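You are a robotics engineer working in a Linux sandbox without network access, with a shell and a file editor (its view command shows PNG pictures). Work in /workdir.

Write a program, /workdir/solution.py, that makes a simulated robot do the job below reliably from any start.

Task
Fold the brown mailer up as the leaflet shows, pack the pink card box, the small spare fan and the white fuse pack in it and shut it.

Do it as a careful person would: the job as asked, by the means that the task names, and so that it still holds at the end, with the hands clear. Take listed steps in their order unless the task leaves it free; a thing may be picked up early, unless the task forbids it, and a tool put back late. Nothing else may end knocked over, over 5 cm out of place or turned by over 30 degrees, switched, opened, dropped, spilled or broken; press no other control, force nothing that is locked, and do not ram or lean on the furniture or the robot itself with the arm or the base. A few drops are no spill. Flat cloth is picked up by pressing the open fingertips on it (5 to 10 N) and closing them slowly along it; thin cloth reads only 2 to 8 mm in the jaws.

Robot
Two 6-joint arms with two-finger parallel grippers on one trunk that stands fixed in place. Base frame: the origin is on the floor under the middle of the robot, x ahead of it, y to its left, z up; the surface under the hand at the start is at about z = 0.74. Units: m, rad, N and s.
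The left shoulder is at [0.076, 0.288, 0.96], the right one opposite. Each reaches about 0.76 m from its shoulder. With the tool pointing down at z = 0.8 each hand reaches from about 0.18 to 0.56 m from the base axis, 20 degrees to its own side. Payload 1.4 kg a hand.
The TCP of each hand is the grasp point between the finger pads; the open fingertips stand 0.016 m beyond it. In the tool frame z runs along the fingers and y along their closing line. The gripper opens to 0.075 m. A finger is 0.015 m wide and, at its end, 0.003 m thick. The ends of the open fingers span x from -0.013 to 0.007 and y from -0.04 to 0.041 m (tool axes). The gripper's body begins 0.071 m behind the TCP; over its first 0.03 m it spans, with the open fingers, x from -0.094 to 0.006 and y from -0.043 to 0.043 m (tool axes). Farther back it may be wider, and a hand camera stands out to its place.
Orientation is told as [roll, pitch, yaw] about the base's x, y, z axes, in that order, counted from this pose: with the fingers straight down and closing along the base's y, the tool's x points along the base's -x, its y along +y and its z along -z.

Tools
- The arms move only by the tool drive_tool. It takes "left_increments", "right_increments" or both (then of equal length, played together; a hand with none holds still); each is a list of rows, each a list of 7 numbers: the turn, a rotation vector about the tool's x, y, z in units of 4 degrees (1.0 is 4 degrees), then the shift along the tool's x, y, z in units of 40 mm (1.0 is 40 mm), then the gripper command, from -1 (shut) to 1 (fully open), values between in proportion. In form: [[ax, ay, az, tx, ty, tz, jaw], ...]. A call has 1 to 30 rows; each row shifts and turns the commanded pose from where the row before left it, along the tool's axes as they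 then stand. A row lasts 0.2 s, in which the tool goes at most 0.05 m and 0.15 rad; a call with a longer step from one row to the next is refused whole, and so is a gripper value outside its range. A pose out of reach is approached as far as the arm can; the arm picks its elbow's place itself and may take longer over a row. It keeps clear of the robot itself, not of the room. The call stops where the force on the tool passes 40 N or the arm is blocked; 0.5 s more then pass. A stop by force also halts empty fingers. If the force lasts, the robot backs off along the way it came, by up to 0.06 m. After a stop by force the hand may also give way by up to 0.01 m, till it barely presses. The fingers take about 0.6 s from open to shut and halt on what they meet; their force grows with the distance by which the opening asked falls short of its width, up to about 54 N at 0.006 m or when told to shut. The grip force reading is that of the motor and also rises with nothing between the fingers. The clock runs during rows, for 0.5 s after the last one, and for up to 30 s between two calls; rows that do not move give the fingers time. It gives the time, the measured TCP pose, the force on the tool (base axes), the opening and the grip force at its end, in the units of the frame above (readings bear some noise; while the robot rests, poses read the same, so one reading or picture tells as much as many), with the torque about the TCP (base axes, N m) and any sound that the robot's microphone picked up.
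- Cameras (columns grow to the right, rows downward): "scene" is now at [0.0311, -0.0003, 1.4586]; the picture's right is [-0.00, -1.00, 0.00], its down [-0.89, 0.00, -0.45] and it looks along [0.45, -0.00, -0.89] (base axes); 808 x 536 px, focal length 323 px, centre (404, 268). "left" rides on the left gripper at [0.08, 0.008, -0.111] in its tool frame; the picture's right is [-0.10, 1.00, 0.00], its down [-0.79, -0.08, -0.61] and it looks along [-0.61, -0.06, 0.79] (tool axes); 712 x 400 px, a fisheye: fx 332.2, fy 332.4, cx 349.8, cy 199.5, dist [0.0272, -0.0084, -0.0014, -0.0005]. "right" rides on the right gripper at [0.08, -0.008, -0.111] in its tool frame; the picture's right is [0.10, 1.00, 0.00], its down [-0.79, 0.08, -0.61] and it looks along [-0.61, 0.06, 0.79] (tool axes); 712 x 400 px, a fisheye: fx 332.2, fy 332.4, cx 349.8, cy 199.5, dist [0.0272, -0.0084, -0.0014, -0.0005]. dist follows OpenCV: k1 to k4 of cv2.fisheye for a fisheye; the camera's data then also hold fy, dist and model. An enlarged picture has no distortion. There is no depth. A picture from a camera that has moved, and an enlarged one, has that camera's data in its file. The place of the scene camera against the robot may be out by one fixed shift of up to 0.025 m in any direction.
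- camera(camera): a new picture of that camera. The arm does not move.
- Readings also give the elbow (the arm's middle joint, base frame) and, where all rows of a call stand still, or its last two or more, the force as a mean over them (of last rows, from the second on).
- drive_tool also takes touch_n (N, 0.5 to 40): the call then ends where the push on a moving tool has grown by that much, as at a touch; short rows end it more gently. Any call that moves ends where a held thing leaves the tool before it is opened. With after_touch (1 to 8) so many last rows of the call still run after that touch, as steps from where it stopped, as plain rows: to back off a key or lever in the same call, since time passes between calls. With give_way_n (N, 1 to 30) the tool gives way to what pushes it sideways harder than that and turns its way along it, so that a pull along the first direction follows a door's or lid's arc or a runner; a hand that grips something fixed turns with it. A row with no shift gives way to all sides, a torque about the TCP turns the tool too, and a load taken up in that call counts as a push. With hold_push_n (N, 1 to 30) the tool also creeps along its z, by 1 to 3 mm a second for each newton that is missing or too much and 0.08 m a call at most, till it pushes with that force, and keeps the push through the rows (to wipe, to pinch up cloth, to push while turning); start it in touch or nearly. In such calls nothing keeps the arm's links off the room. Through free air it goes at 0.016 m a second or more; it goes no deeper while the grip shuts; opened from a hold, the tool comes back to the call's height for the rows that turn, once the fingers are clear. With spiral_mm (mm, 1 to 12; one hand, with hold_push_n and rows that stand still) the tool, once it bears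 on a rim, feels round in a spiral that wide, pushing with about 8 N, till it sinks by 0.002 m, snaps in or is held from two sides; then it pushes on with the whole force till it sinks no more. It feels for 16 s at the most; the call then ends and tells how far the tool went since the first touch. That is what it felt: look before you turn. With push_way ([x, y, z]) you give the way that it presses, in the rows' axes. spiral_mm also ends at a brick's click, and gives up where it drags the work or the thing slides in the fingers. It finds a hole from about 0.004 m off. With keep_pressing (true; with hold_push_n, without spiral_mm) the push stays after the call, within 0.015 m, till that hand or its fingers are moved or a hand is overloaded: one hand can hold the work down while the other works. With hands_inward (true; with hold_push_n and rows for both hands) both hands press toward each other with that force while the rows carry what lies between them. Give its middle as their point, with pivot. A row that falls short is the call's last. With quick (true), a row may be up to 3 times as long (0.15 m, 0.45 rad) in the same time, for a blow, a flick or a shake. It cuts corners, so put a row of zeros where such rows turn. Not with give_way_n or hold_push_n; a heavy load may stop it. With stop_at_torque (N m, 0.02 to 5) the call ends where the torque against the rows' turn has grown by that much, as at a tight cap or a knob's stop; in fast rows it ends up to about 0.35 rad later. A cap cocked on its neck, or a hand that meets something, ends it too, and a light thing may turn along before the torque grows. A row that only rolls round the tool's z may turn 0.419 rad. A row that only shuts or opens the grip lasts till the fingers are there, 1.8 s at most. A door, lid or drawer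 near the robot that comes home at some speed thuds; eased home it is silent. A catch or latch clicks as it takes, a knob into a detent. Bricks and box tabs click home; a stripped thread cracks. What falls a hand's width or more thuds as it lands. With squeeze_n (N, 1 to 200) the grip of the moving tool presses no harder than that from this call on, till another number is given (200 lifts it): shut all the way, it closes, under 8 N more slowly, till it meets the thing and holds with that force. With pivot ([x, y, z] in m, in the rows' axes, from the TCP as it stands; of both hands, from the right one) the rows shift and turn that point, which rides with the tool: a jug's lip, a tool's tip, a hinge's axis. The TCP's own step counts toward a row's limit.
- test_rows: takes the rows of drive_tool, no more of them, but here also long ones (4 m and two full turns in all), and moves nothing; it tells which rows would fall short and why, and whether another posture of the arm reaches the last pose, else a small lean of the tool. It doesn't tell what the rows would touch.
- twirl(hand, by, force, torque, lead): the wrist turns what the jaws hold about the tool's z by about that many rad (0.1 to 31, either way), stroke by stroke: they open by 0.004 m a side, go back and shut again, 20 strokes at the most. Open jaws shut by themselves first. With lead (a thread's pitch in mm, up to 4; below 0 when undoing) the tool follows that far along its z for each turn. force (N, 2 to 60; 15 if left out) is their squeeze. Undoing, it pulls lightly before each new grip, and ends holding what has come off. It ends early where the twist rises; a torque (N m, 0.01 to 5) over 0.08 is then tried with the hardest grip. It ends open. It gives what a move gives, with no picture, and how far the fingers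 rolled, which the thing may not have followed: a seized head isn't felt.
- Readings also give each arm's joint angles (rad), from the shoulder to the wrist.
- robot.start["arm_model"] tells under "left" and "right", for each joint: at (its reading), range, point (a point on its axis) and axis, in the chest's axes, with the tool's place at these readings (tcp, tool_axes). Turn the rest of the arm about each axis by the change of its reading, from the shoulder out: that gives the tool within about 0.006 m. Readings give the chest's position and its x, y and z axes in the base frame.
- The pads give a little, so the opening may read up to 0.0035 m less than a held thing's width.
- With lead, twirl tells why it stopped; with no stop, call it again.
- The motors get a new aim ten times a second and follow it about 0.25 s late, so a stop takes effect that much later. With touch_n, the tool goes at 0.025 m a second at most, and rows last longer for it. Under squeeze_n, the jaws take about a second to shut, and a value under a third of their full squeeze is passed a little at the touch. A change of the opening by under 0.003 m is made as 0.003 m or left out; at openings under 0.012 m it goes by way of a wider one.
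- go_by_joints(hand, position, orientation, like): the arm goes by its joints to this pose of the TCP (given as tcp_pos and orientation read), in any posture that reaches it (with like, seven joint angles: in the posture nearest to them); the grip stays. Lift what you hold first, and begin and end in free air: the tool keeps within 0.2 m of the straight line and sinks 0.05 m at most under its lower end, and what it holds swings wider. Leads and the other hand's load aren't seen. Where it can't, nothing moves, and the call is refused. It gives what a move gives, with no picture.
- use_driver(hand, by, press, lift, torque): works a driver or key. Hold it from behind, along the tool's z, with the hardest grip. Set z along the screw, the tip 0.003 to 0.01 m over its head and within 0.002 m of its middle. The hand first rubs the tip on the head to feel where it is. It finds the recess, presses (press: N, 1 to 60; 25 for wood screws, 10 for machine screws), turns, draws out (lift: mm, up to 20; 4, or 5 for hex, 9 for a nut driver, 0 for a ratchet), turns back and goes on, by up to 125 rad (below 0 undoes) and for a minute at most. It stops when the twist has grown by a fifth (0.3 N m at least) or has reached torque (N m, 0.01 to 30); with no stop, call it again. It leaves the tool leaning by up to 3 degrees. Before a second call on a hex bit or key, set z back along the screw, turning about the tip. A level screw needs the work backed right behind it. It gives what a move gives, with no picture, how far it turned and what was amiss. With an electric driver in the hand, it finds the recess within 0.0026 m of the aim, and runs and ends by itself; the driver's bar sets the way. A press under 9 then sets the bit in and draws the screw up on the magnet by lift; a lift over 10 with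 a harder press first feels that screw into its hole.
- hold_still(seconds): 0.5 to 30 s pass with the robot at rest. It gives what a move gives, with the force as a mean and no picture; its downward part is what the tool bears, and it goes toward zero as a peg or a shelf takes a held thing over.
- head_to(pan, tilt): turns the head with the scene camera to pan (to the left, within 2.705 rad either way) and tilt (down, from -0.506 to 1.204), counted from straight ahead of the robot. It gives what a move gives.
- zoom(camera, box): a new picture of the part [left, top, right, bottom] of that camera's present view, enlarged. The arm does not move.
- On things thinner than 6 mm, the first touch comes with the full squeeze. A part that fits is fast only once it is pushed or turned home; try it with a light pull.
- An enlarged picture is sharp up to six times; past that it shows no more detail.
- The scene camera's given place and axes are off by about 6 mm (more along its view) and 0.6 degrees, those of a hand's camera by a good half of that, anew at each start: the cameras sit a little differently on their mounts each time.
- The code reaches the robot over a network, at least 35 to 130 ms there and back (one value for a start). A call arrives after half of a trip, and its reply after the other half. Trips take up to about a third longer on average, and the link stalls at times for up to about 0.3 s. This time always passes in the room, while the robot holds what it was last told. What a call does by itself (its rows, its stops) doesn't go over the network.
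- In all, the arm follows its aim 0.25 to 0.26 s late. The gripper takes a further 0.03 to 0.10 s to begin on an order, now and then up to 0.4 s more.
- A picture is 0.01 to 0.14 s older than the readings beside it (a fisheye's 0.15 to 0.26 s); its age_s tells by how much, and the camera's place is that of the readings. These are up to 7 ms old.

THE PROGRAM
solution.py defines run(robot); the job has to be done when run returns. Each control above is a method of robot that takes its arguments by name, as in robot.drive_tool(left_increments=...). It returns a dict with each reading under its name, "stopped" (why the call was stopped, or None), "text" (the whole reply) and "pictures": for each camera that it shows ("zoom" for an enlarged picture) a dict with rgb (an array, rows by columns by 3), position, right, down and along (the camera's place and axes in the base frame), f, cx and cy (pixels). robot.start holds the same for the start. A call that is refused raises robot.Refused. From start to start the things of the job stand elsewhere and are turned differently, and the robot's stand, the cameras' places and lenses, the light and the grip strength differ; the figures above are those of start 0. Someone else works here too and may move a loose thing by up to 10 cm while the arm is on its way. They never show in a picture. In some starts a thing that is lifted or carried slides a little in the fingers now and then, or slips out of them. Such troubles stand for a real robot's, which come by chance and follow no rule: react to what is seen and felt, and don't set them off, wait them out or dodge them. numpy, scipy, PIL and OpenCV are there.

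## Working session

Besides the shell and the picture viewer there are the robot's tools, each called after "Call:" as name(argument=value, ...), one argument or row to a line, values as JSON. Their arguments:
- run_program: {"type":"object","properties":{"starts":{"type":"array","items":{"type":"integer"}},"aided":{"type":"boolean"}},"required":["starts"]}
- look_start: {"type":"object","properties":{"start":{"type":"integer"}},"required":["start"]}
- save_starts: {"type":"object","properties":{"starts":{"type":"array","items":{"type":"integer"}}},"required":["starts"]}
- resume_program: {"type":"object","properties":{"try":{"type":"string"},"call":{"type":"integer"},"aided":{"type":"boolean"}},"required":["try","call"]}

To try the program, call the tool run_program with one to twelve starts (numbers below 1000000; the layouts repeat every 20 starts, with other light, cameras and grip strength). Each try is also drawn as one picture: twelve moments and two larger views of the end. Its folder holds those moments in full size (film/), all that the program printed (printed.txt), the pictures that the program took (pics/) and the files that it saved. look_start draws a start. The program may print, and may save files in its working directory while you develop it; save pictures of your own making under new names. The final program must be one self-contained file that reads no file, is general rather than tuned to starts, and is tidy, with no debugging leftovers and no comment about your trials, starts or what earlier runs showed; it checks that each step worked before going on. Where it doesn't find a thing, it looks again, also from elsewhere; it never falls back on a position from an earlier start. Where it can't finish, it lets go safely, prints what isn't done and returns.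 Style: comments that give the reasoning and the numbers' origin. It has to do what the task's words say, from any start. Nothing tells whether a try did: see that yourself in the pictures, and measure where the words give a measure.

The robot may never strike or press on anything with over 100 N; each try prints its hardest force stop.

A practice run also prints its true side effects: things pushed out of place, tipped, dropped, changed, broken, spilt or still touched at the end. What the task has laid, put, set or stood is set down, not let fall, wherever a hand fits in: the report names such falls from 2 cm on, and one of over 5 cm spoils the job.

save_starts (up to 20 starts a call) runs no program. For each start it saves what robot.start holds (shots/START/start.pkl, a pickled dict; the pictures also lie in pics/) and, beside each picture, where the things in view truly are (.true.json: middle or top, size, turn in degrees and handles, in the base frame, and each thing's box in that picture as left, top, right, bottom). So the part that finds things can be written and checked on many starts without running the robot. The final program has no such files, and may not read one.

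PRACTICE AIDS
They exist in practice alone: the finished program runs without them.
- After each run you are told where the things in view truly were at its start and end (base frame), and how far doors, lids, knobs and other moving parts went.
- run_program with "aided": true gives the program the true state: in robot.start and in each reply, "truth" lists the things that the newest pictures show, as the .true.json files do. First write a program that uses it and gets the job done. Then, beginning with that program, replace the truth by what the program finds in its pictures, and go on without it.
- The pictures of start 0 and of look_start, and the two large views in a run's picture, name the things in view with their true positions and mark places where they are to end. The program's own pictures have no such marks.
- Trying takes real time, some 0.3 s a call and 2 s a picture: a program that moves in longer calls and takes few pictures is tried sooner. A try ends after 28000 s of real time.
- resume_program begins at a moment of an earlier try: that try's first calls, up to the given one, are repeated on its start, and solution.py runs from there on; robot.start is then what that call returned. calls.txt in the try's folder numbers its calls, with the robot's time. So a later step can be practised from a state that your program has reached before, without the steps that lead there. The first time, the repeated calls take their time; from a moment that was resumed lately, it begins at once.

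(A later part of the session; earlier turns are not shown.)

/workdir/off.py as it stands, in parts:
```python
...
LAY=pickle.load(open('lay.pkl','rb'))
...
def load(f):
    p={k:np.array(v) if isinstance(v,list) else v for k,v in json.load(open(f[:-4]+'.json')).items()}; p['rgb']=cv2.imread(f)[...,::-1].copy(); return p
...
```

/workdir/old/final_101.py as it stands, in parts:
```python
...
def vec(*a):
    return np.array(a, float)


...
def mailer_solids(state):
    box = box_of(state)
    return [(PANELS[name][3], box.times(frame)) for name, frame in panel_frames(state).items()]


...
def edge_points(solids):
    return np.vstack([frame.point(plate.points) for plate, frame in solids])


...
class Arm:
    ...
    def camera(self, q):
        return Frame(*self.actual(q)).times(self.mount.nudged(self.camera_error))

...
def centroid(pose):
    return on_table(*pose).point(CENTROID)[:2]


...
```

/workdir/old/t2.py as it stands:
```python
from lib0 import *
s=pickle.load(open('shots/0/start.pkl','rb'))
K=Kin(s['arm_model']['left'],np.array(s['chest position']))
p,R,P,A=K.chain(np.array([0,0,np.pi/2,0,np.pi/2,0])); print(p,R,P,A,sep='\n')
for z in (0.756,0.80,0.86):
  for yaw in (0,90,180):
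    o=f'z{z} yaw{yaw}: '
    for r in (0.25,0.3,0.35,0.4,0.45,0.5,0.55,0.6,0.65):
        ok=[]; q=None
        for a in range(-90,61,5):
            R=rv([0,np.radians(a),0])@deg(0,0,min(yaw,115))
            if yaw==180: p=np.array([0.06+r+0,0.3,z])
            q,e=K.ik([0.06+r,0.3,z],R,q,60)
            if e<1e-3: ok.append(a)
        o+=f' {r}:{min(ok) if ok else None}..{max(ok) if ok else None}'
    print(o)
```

View /workdir/pics/a.png

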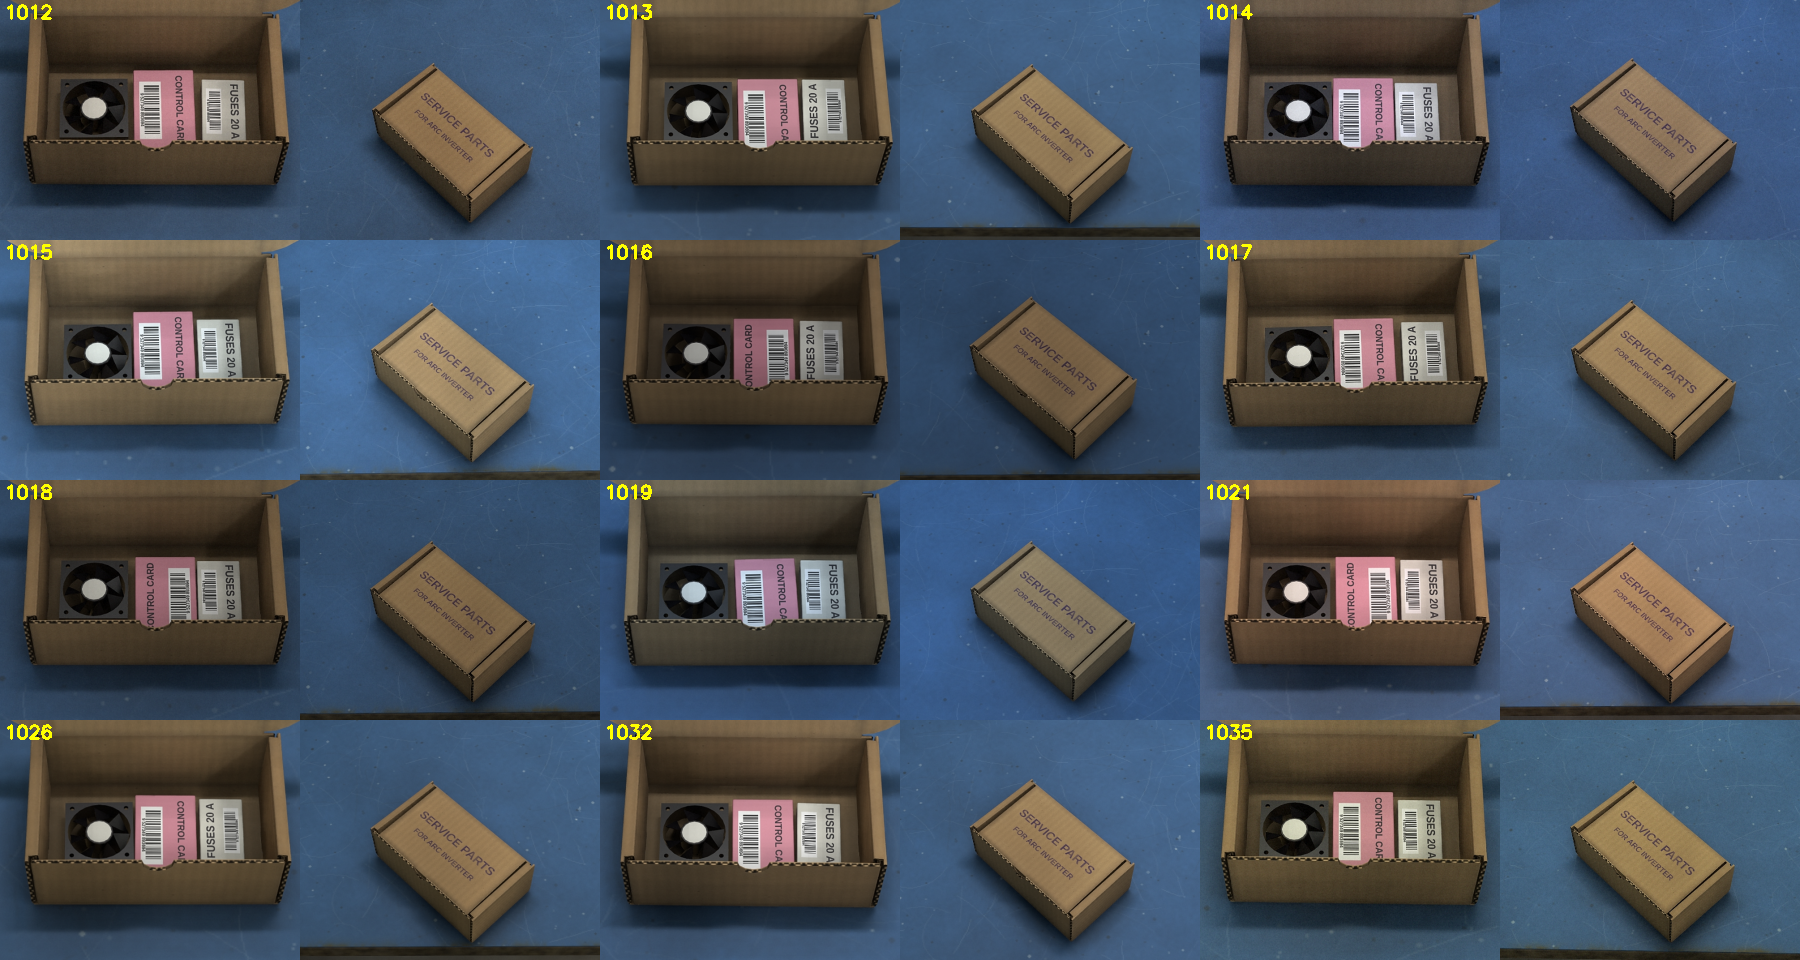

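```bash
cd /workdir; f() { ls runs/$1/pics/*_zoom.png | sort -t/ -k4 -n | tail -1; }; python3 - $(f 102_start1016) $(f 102_start1018) <<'E'
import sys,cv2,numpy as np
o=[]
for f in sys.argv[1:]:
    a=cv2.imread(f); h,w=a.shape[:2]; a=a[int(h*.18):int(h*.98),int(w*.25):int(w*.78)]; o.append(cv2.resize(cv2.convertScaleAbs(a,alpha=1.5),(760,760),interpolation=cv2.INTER_CUBIC))
cv2.imwrite('pics/b.png',np.hstack(o))
E
awk '{printf "%s:%d%s ", $1,$2,substr($4,1,1)} END {print ""}' runs/102_start1016/calls.txt | cut -c1-6000
```

```text
1:1h 2:1c 3:4d 4:9d 5:9c 6:9c 7:11z 8:23d 9:28d 10:29h 11:29c 12:33d 13:34h 14:34c 15:39d 16:40h 17:40c 18:43d 19:44h 20:44c 21:48d 22:49h 23:49c 24:53d 25:54h 26:54c 27:58d 28:59h 29:59c 30:63d 31:64h 32:64c 33:67d 34:68h 35:68c 36:73d 37:74h 38:74c 39:81d 40:81d 41:83h 42:83c 43:86d 44:87h 45:87c 46:93d 47:94h 48:95c 49:97d 50:98h 51:98c 52:105d 53:108d 54:108z 55:120d 56:123d 57:124h 58:124c 59:129d 60:130h 61:130c 62:134d 63:135h 64:135c 65:139d 66:140h 67:140c 68:144d 69:145h 70:145c 71:149d 72:150h 73:150c 74:154d 75:155h 76:155c 77:159d 78:160h 79:160c 80:164d 81:165h 82:165c 83:171d 84:173h 85:173c 86:177d 87:178h 88:178c 89:182d 90:183h 91:183c 92:186d 93:187h 94:187c 95:193d 96:195h 97:195c 98:201d 99:206d 100:206z 101:234z 102:235c 103:235z 104:236d 105:236c 106:237z 107:238c 108:239z 109:239c 110:240z 111:240c 112:247d 113:248d 114:249h 115:249c 116:256d 117:257d 118:260d 119:263d 120:264d 121:267d 122:272d 123:272z 124:279d 125:280d 126:287d 127:291d 128:291z 129:293d 130:295d 131:297d 132:297z 133:299d 134:299z 135:302d 136:302z 137:304d 138:304z 139:307d 140:307z 141:309d 142:309z 143:312d 144:312z 145:315d 146:317d 147:318d 148:325d 149:327d 150:328d 151:335d 152:339d 153:339z 154:346d 155:348d 156:355d 157:357d 158:357z 159:361d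 160:367d 161:371d 162:371d 163:372d 164:374d 165:375d 166:376d 167:377d 168:388h 169:393d 170:397d 171:403d 172:405d 173:411d 174:412d 175:412z 176:413z 177:420d 178:420z 179:424d 180:428d 181:428z 182:435d 183:437d 184:440d 185:445d 186:452h 187:455d 188:458d 189:465d 190:468d 191:468z 192:472d 193:472z 194:475d 195:475z 196:482d 197:484d 198:488d 199:490d 200:493d 201:495d 202:497d 203:498d 204:499d 205:500d 206:501d 207:502d 208:503d 209:504d 210:505d 211:531h 212:534d 213:539h 214:540d 215:542d 216:543d 217:550d 218:552d 219:552z 220:557d 221:557z 222:559d 223:566d 224:569d 225:576d 226:578d 227:583h 228:588d 229:595d 230:596d 231:596z 232:604d 233:607d 234:613d 235:616d 236:621h 237:626d 238:633d 239:634d 240:634z 241:642d 242:644d 243:646d 244:648d 245:651d 246:657d 247:662d 248:669d 249:669d 250:669z 251:677d 252:680d 253:684d 254:687d 255:692d 256:697d 257:700d 258:701d 259:704d 260:705d 261:707d 262:709d 263:710d 264:714d 265:720d 266:723d 267:723z 268:724z 269:731d 270:733d 271:734z 272:738d 273:740d 274:742d 275:749d 276:750d 277:753d 278:753z 279:755d 280:762d 281:766d 282:772d 283:775d 284:780h 285:785d 286:791d 287:793d 288:793z 289:800d 290:803d 291:810d 292:812d 293:818h 294:822d 295:829d 296:830d 297:830z 298:838d 299:840d 300:842d 301:844d 302:846d 303:852d 304:857d 305:864d 306:865d 307:865z 308:872d 309:874d 310:880d 311:884d 312:888d 313:890d 314:892d 315:892d 316:895d 317:896d 318:898d 319:900d 320:901d 321:905d 322:911d 323:914d 324:914z 325:915z 326:918d 327:918z 328:921d 329:923d 330:929d 331:931d 332:931z 333:931c 334:932z 335:939d 336:940d 337:941h 338:941c 339:947d 340:949d 341:956d 342:957h 343:957c 344:957z 345:964d 346:965d 347:966d 348:968d 349:970d 350:971d 351:978d 352:980d 353:980z 354:981z 355:981z 356:981z 357:981c 358:982z 359:988d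 360:989h 361:989c 362:995d 363:997d 364:1003d 365:1004d 366:1005h 367:1005c 368:1005z 369:1012d 370:1014d 371:1015d 372:1017d 373:1018d 374:1025d 375:1028d 376:1028z 377:1028z 378:1029z 379:1029z 380:1029c 381:1030z 382:1035d 383:1036h 384:1036c 385:1042d 386:1044d 387:1048d 388:1049h 389:1049c 390:1050z 391:1056d 392:1058d 393:1060d 394:1062d 395:1063d 396:1070d 397:1071d 398:1072z 399:1072z 400:1072z 401:1079d 402:1081d 403:1081z 404:1085d 405:1087d 406:1087z 407:1090d 408:1096d 409:1099d 410:1102d 411:1104d 412:1106d 413:1108d 414:1110d 415:1112d 416:1113d 417:1119h 418:1124d 419:1131d 420:1132d 421:1132z 422:1136d 423:1137d 424:1144d 425:1146d 426:1146z 427:1153d 428:1155d 429:1155z 430:1159d 431:1162d 432:1162z 433:1165d 434:1172d 435:1174d 436:1177d 437:1180d 438:1182d 439:1184d 440:1186d 441:1187d 442:1189d 443:1194h 444:1199d 445:1206d 446:1207d 447:1207z 448:1213d 449:1213z 450:1215d 451:1217d 452:1225d 453:1228d 454:1228z 455:1235d 456:1239d 457:1239z 458:1242d 459:1245d 460:1248d 461:1249d 462:1255h 463:1260d 464:1263h 465:1265d 466:1267d 467:1269d 468:1276d 469:1280d 470:1280z 471:1281z 472:1288d 473:1291d 474:1291z 475:1293d 476:1296d 477:1297d 478:1299d 479:1300d 480:1301d 481:1303d 482:1305d 483:1307d 484:1318h 485:1320d 486:1327d 487:1329d 488:1329z 
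```

View /workdir/pics/b.png

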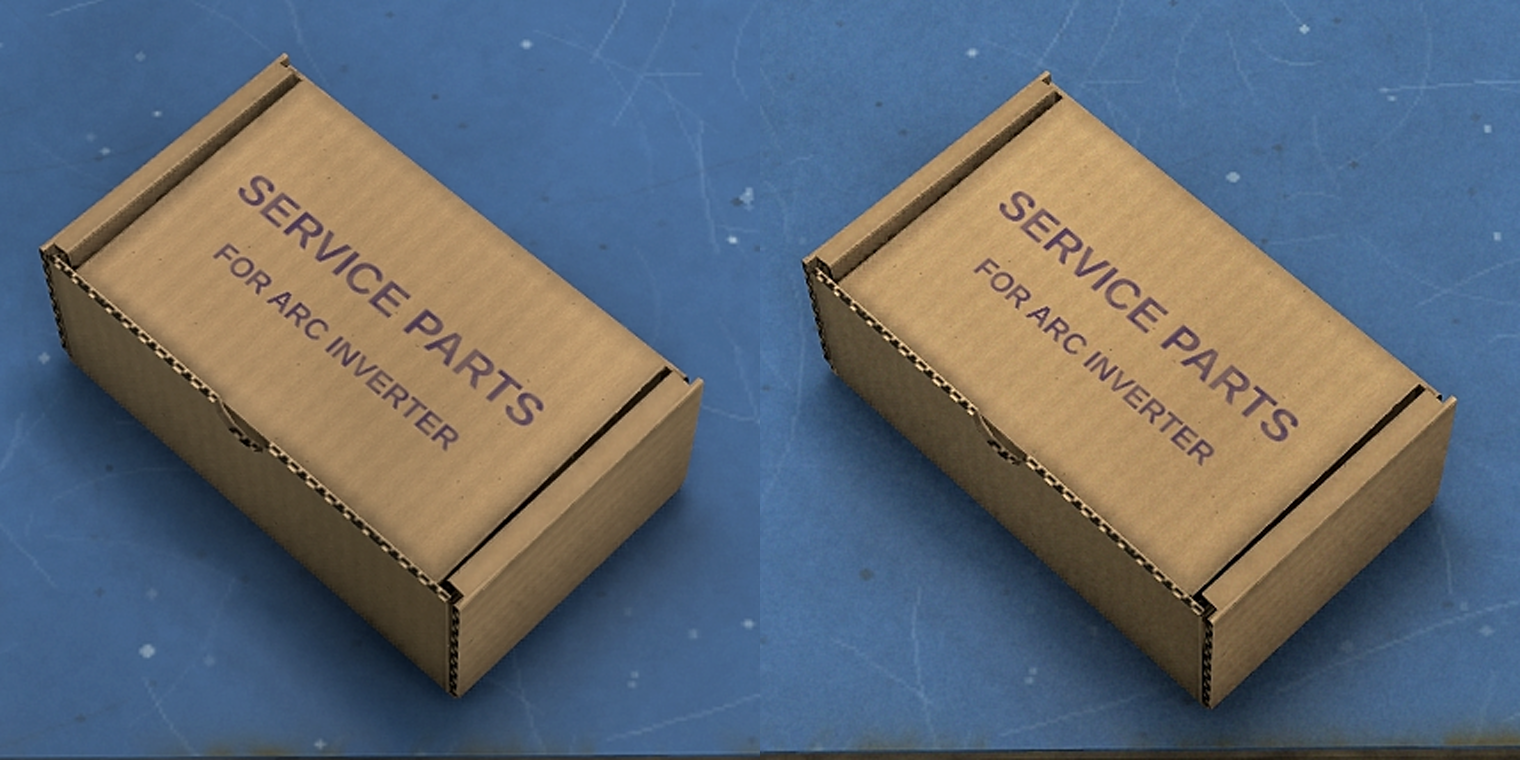

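```bash
cd /workdir; cmp solution.py old/final_101.py && echo same; cat > solution.py <<'E'
def run(robot):
    print(robot.start['text'][:1500])
    for t in robot.start.get('truth', []):
        if t['name'] == 'brown mailer': print(t)
    robot.camera(camera='scene')
E
```

```text
same
```

Call:
resume_program(
  try="102_start1016",
  call=145,
  aided=true,
)

```text
start 1016: the program ran to its end; ended at 316 s after 1 calls; force stops 1, the hardest at 40 N; side effects: spares box right dust is still touched; picture: runs/103_start1016/film.png
truly, at the start (base frame, m): brown mailer middle [0.477, 0.015, 0.741], turned -111.0 degrees; pink card box middle [0.579, -0.493, 0.748], turned -32.0 degrees; brown mailer inside top [0.481, 0.014, 0.743], turned -111.0 degrees; small spare fan middle [0.49, 0.289, 0.748], turned -99.0 degrees; white fuse pack middle [0.424, -0.379, 0.748], turned -107.0 degrees; brown mailer right inner wall middle [0.408, -0.16, 0.741], turned to -0.0 degrees (shut 90.0, open 0.0); brown mailer right wall top middle [0.42, -0.129, 0.741], turned to -0.0 degrees (shut 90.0, open 0.0); brown mailer right front ear middle [0.362, -0.055, 0.741], turned to -0.0 degrees (shut 90.0, open 0.0); brown mailer right outer wall middle [0.433, -0.096, 0.741], turned to -0.0 degrees (shut 90.0, open 0.0); brown mailer right back ear middle [0.513, -0.115, 0.741], turned to 0.0 degrees (shut 90.0, open 0.0); brown mailer front wall middle [0.4, 0.046, 0.741], turned to 0.0 degrees (shut 90.0, open 0.0); brown mailer right lid wing middle [0.593, -0.138, 0.741], turned to 0.0 degrees (shut 90.0, open 0.0); brown mailer left front ear middle [0.44, 0.145, 0.741], turned to -0.0 degrees (shut 90.0, open 0.0); brown mailer back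 wall middle [0.554, -0.015, 0.741], turned to -0.0 degrees (shut 90.0, open 0.0); brown mailer left inner wall middle [0.546, 0.191, 0.741], turned to -0.0 degrees (shut 90.0, open 0.0); brown mailer left wall top middle [0.534, 0.159, 0.741], turned to -0.0 degrees (shut 90.0, open 0.0)
truly, at the end (base frame, m): brown mailer middle [0.418, 0.005, 0.742], turned -86.0 degrees; pink card box middle [0.579, -0.493, 0.748], turned -32.0 degrees; brown mailer inside top [0.422, 0.005, 0.743], turned -86.0 degrees; small spare fan middle [0.413, 0.36, 0.748], turned -180.0 degrees; white fuse pack middle [0.424, -0.379, 0.748], turned -107.0 degrees; brown mailer right lid wing middle [0.589, -0.085, 0.742], turned to 0.1 degrees (shut 90.0, open 0.0); brown mailer left front ear middle [0.33, 0.107, 0.742], turned to 0.2 degrees (shut 90.0, open 0.0); brown mailer left wall top middle [0.409, 0.159, 0.742], turned to 0.0 degrees (shut 90.0, open 0.0); brown mailer left outer wall middle [0.411, 0.124, 0.742], turned to -0.0 degrees (shut 90.0, open 0.0); brown mailer left inner wall middle [0.406, 0.193, 0.742], turned to 0.0 degrees (shut 90.0, open 0.0); brown mailer lid middle [0.582, 0.015, 0.742], turned to -0.0 degrees (shut 90.0, open 0.0); brown mailer tuck flap middle [0.66, 0.02, 0.742], turned to 0.2 degrees (shut 90.0, open 0.0); brown mailer right back ear middle [0.507, -0.098, 0.742], turned to 0.0 degrees (shut 90.0, open 0.0); brown mailer back wall middle [0.501, 0.01, 0.742], turned to -0.0 degrees (shut 90.0, open 0.0); brown mailer front wall middle [0.336, -0.001, 0.742], turned to 0.0 degrees (shut 90.0, open 0.0); brown mailer left back ear middle [0.493, 0.117, 0.742], turned to 0.0 degrees (shut 90.0, open 0.0)
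truly, parts that move: brown mailer right inner wall turns from 90 (shut) to 0 (open) degrees: -0 at the start, -0 to -0 on the way, -0 at the end; brown mailer right wall top turns from 90 (shut) to 0 (open) degrees: -0 at the start, -0 to -0 on the way, -0 at the end; brown mailer right front ear turns from 90 (shut) to 0 (open) degrees: -0 at the start, -0 to -0 on the way, -0 at the end; brown mailer right outer wall turns from 90 (shut) to 0 (open) degrees: -0 at the start, -0 to -0 on the way, -0 at the end; brown mailer right back ear turns from 90 (shut) to 0 (open) degrees: 0 at the start, 0 to 0 on the way, 0 at the end; brown mailer front wall turns from 90 (shut) to 0 (open) degrees: 0 at the start, 0 to 0 on the way, 0 at the end; brown mailer right lid wing turns from 90 (shut) to 0 (open) degrees: 0 at the start, 0 to 0.1 on the way, 0.1 at the end; brown mailer left front ear turns from 90 (shut) to 0 (open) degrees: -0 at the start, -0 to 0.2 on the way, 0.2 at the end
time: 315.4
left_tcp_pos: [0.3508, 0.1384, 0.7851]
left_orientation: [-0.096, -0.01, 1.376]
left_force: [0.7, 0.7, -0.3]
left_ft_torque: [0.01, -0.01, 0.03]
left_opening: 0.0
left_gripper_force: 42.7
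left_joint angles: [0.391, 0.396, 0.0, 2.203, 0.45, 1.599, 1.766]
left_elbow: [0.172, 0.254, 1.2041]
right_tcp_pos: [0.6439, -0.0489, 0.7851]
right_orientation: [0.326, -0.56, -0.183]
right_force: [-7.7, -2.4, -0.8]
right_ft_torque: [0.02, -0.05, 0.02]
right_opening: 0.0
right_gripper_force: 0.2
right_joint angles: [0.374, 1.286, 0.0, 0.656, 0.559, 1.566, 0.464]
right_elbow: [0.3141, -0.2, 1.0339]
left joints allow a turn about the tool's z of: [4.014, -0.175]
right joints allow a turn about the tool's z of: [1.571, -2.618]
chest position: [0.0001, 0.0001, 0.96]
chest axes: [[1.0, 0.0, 0.0], [0.0, 1.0, 0.0], [0.0, 0.0, 1.0]]
head pan, tilt: [-0.002, 1.049]
stops so far: 1, the hardest at 40 N
stopped in row 8 (right hand): the force on the tool passed its limit at 40 N (the readings are from after the stop); the commanded pose is now the measured one
{'name': 'brown mailer', 'centre': [0.418, 0.005, 0.742], 'size': [0.176, 0.103, 0.003], 'yaw': -86.0, 'tilt': 0, 'foot_top_z': [0.74, 0.743]}
```

```bash
cd /workdir; cp old/final_101.py solution.py; cat runs/103_start1016/printed.txt | cut -c1-400; ls runs/103_start1016/pics
```

```text
time: 315.4
left_tcp_pos: [0.3508, 0.1384, 0.7851]
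left_orientation: [-0.096, -0.01, 1.376]
left_force: [0.7, 0.7, -0.3]
left_ft_torque: [0.01, -0.01, 0.03]
left_opening: 0.0
left_gripper_force: 42.7
left_joint angles: [0.391, 0.396, 0.0, 2.203, 0.45, 1.599, 1.766]
left_elbow: [0.172, 0.254, 1.2041]
right_tcp_pos: [0.6439, -0.0489, 0.7851]
right_orientation: [0.326, -0.56, -0.183]
right_force: [-7.7, -2.4, -0.8]
right_ft_torque: [0.02, -0.05, 0.02]
right_opening: 0.0
right_gripper_force: 0.2
right_joint angles: [0.374, 1.286, 0.0, 0.656, 0.559, 1.566, 0.464]
right_elbow: [0.3141, -0.2, 1.0339]
left joints allow a turn about the tool's z of: [4.014, -0.175]
right joints allow a turn about the tool's z of: [1.571, -2.618]
chest position: [0.0001, 0.0001, 0.96]
chest axes: [[1.0, 0.0, 0.0], [0.0, 1.0, 0.0], [0.0, 0.0, 1.0]]
head pan, tilt: [-0.002, 1.049]
stops so far: 1, the hardest at 40 N
stopped in row 8 (right hand): the force on the tool passed its limit at 40 N (the readings are from after the stop); the commanded pose is now the measured one
{'name': 'brown mailer', 'centre': [0.418, 0.005, 0.742], 'size': [0.176, 0.103, 0.003], 'yaw': -86.0, 'tilt': 0, 'foot_top_z': [0.74, 0.743]}
176_scene.json
176_scene.png
```

```bash
cd /workdir; cmp solution.py old/final_101.py && echo restored; cat t2.py; python3 - <<'E'
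from off import *
import glob
T={}
for r in sorted(glob.glob('runs/0[6-9]*_start*/ck_s1.pkl')):
    d=pickle.load(open(r,'rb')); n=int(r.split('start')[1].split('/')[0])%20
    if len(d)>4: T[n]=d[4]
for n in range(20):
    L=LAY[n]; b=L['blank']; e=L['edge']; t=T.get(n)
    yc=(t[1]['left']-t[1]['right'])/2 if t else np.nan
    c=centroid(vec(b['x'],b['y'],b['yaw']))
    pts=edge_points(mailer_solids(b))
    lf=t[2][:,:2] if t else np.zeros((1,2)); near=lf[lf[:,0]<lf[:,0].min()+110]
    print(n,e,'yc %4.0f w %4.0f'%(yc,t[1]['left']+t[1]['right'] if t else 0),'cen %4.0f %4.0f yaw %4.0f minx %4.0f'%(c[0]-e,c[1]-yc,b['yaw'],pts[:,0].min()-e),' '.join('%s %4.0f %4.0f'%(k[:1],v[0]-e,v[1]-yc) for k,v in L['items'].items()),'leaf %4.0f y %4.0f %4.0f'%(lf[:,0].min()-e,near[:,1].min()-yc,near[:,1].max()-yc))
pickle.dump(T,open('tables.pkl','wb'))
E
```

```text
restored
from off import *
import off
off.say=lambda *a:LOG.append(a)
seed=int(sys.argv[1]); rng=np.random.default_rng(seed)
class Noisy(Dry):
    def stroke(s,paths,poses):
        Dry.stroke(s,paths,poses); a,b=poses[0],poses[-1]; spin=b[2]-a[2]; d=centroid(b)-centroid(a); n=np.hypot(np.linalg.norm(d),2.3*spin)
        e=min(1,n/100); s.expect(on_table(*blank_pose(centroid(a)+d*rng.uniform(.92,1)+rng.normal(0,2+3*e,2)+(4*e,0),a[2]+spin*rng.uniform(.85,1)+rng.normal(0,.7+e)))); return []
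class Done(Exception): pass
def stop(*a): raise Done
for n in (map(int,sys.argv[2].split(',')) if ',' in sys.argv[2] else range(int(sys.argv[2]))):
    LOG=[]; c=Noisy(n%20)
    if len(sys.argv)>4: c.__dict__.update({k:v for k,v in from_mark(f"084_start{n}","s2").__dict__.items() if k!="random"}); c.random=np.random.default_rng(seed)
    if n>=20:
        r0=np.random.default_rng(n); e=r0.choice([250,300,350,400]); c.table=fake_table(e,leaflet=r0.uniform(390,460)); yaw=r0.uniform(-180,180); p=blank_pose((e+r0.uniform(150,200)-(e-250)*.2,r0.uniform(-150,120)),yaw); c.mailer=dict(zip(('x','y','yaw'),p))
    for it,p in zip(c.items*(len(sys.argv)<5),((410,-350,0),(410,350,0),(410,-455,90))):
        it.pose=vec(*p)
        while clearance(np.array([[*it.pose[:2],TABLE,45]]),mailer_solids(c.mailer))<0: it.pose[1]*=1.05
    t=time.time(); p0=flat_pose(c.box); e=c.table.edge; c.confirm=stop
    try: c.fold_front()
    except Done: r='ok'
    except Trouble as x: r=str(x)
    print(n,e,p0,r,sum('stroke' in a[0] for a in LOG),round(time.time()-t),[a[1:] for a in LOG if 'CLOSE' in a[0]],flat_pose(c.box) if r!='ok' else '',flush=True)
    if len(sys.argv)>3 or r!='ok':
        for a in LOG:
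            if 'stroke' in a[0] or 'window' in a[0]: print(*a)
0 250 yc  -18 w 1194 cen  133   -2 yaw  -94 minx  -47 p  180 -268 s  177  328 w  258 -210 leaf  425 y -258  159
1 350 yc  -21 w 1194 cen  146  -47 yaw   70 minx  -71 p   47 -358 s   51  241 leaf  394 y -291  129
2 400 yc  -66 w 1200 cen  153  -68 yaw -109 minx  -45 p  168 -293 s   50  250 w   90 -335 leaf  362 y  297  297
3 250 yc  -16 w 1191 cen  158   15 yaw -145 minx  -83 p  348 -200 s  187  312 w  127 -260 leaf  482 y -146  290
4 300 yc  -16 w 1191 cen  237  -68 yaw -121 minx   33 p   72 -304 s  139  238 w  174 -358 leaf  453 y -260  160
5 300 yc  -76 w 1197 cen  178  108 yaw   63 minx  -36 p  149 -372 s  171  336 w  181 -272 leaf  441 y -256  176
6 350 yc -122 w 1197 cen  174  -21 yaw -107 minx  -21 p  319 -302 s   74  280 w  148 -246 leaf  415 y -142  290
7 300 yc   30 w 1194 cen  231  -41 yaw  -84 minx   48 p   96 -356 s  255  163 w  208 -361 leaf  456 y -309  108
8 250 yc  -75 w 1194 cen  193   48 yaw  -81 minx    7 p  265 -305 s   52  292 w  329 -134 leaf  413 y -198  219
9 300 yc  -22 w 1197 cen  173  -75 yaw  -77 minx  -18 p  168 -386 s  121  374 w  273 -262 leaf  471 y -232  190
10 250 yc  -26 w 1197 cen  233  -22 yaw  -75 minx   40 p  294 -286 s  138  304 w  150 -310 leaf  458 y -316  104
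11 250 yc -117 w 1194 cen  204   25 yaw -106 minx   10 p  260 -192 s  158  324 w  203 -337 leaf  434 y -210  213
12 300 yc -117 w 1194 cen  164   12 yaw   31 minx  -16 p  205 -307 s   51  282 w  104 -378 leaf  447 y -144  276
13 350 yc  -24 w 1200 cen  161  180 yaw  -54 minx  -53 p  184 -280 s   74  374 w  213 -156 leaf  436 y -183  234
14 300 yc  -21 w 1194 cen  230   77 yaw  -71 minx   32 p  147 -172 s  185  375 w  230 -241 leaf  423 y -168  252
15 350 yc   26 w 1197 cen   95  -64 yaw  105 minx -122 p   94 -378 s   77  254 w   59 -268 leaf  460 y -230  190
16 350 yc  -78 w 1200 cen  183   71 yaw -112 minx  -16 p  229 -415 s  140  367 w   74 -301 leaf  424 y -168  258
17 300 yc   30 w 1194 cen  167  -90 yaw -180 minx  -53 p   89 -406 s   63  161 w  323 -306 leaf  489 y -237  183
18 350 yc   30 w 1194 cen  152  -98 yaw  -80 minx  -36 p  162 -414 s  154  208 w  264 -286 leaf  427 y -150  297
19 300 yc   81 w 1194 cen  185  -40 yaw  -94 minx    5 p   46 -312 s  214  331 w  206 -329 leaf  447 y -222  201
```

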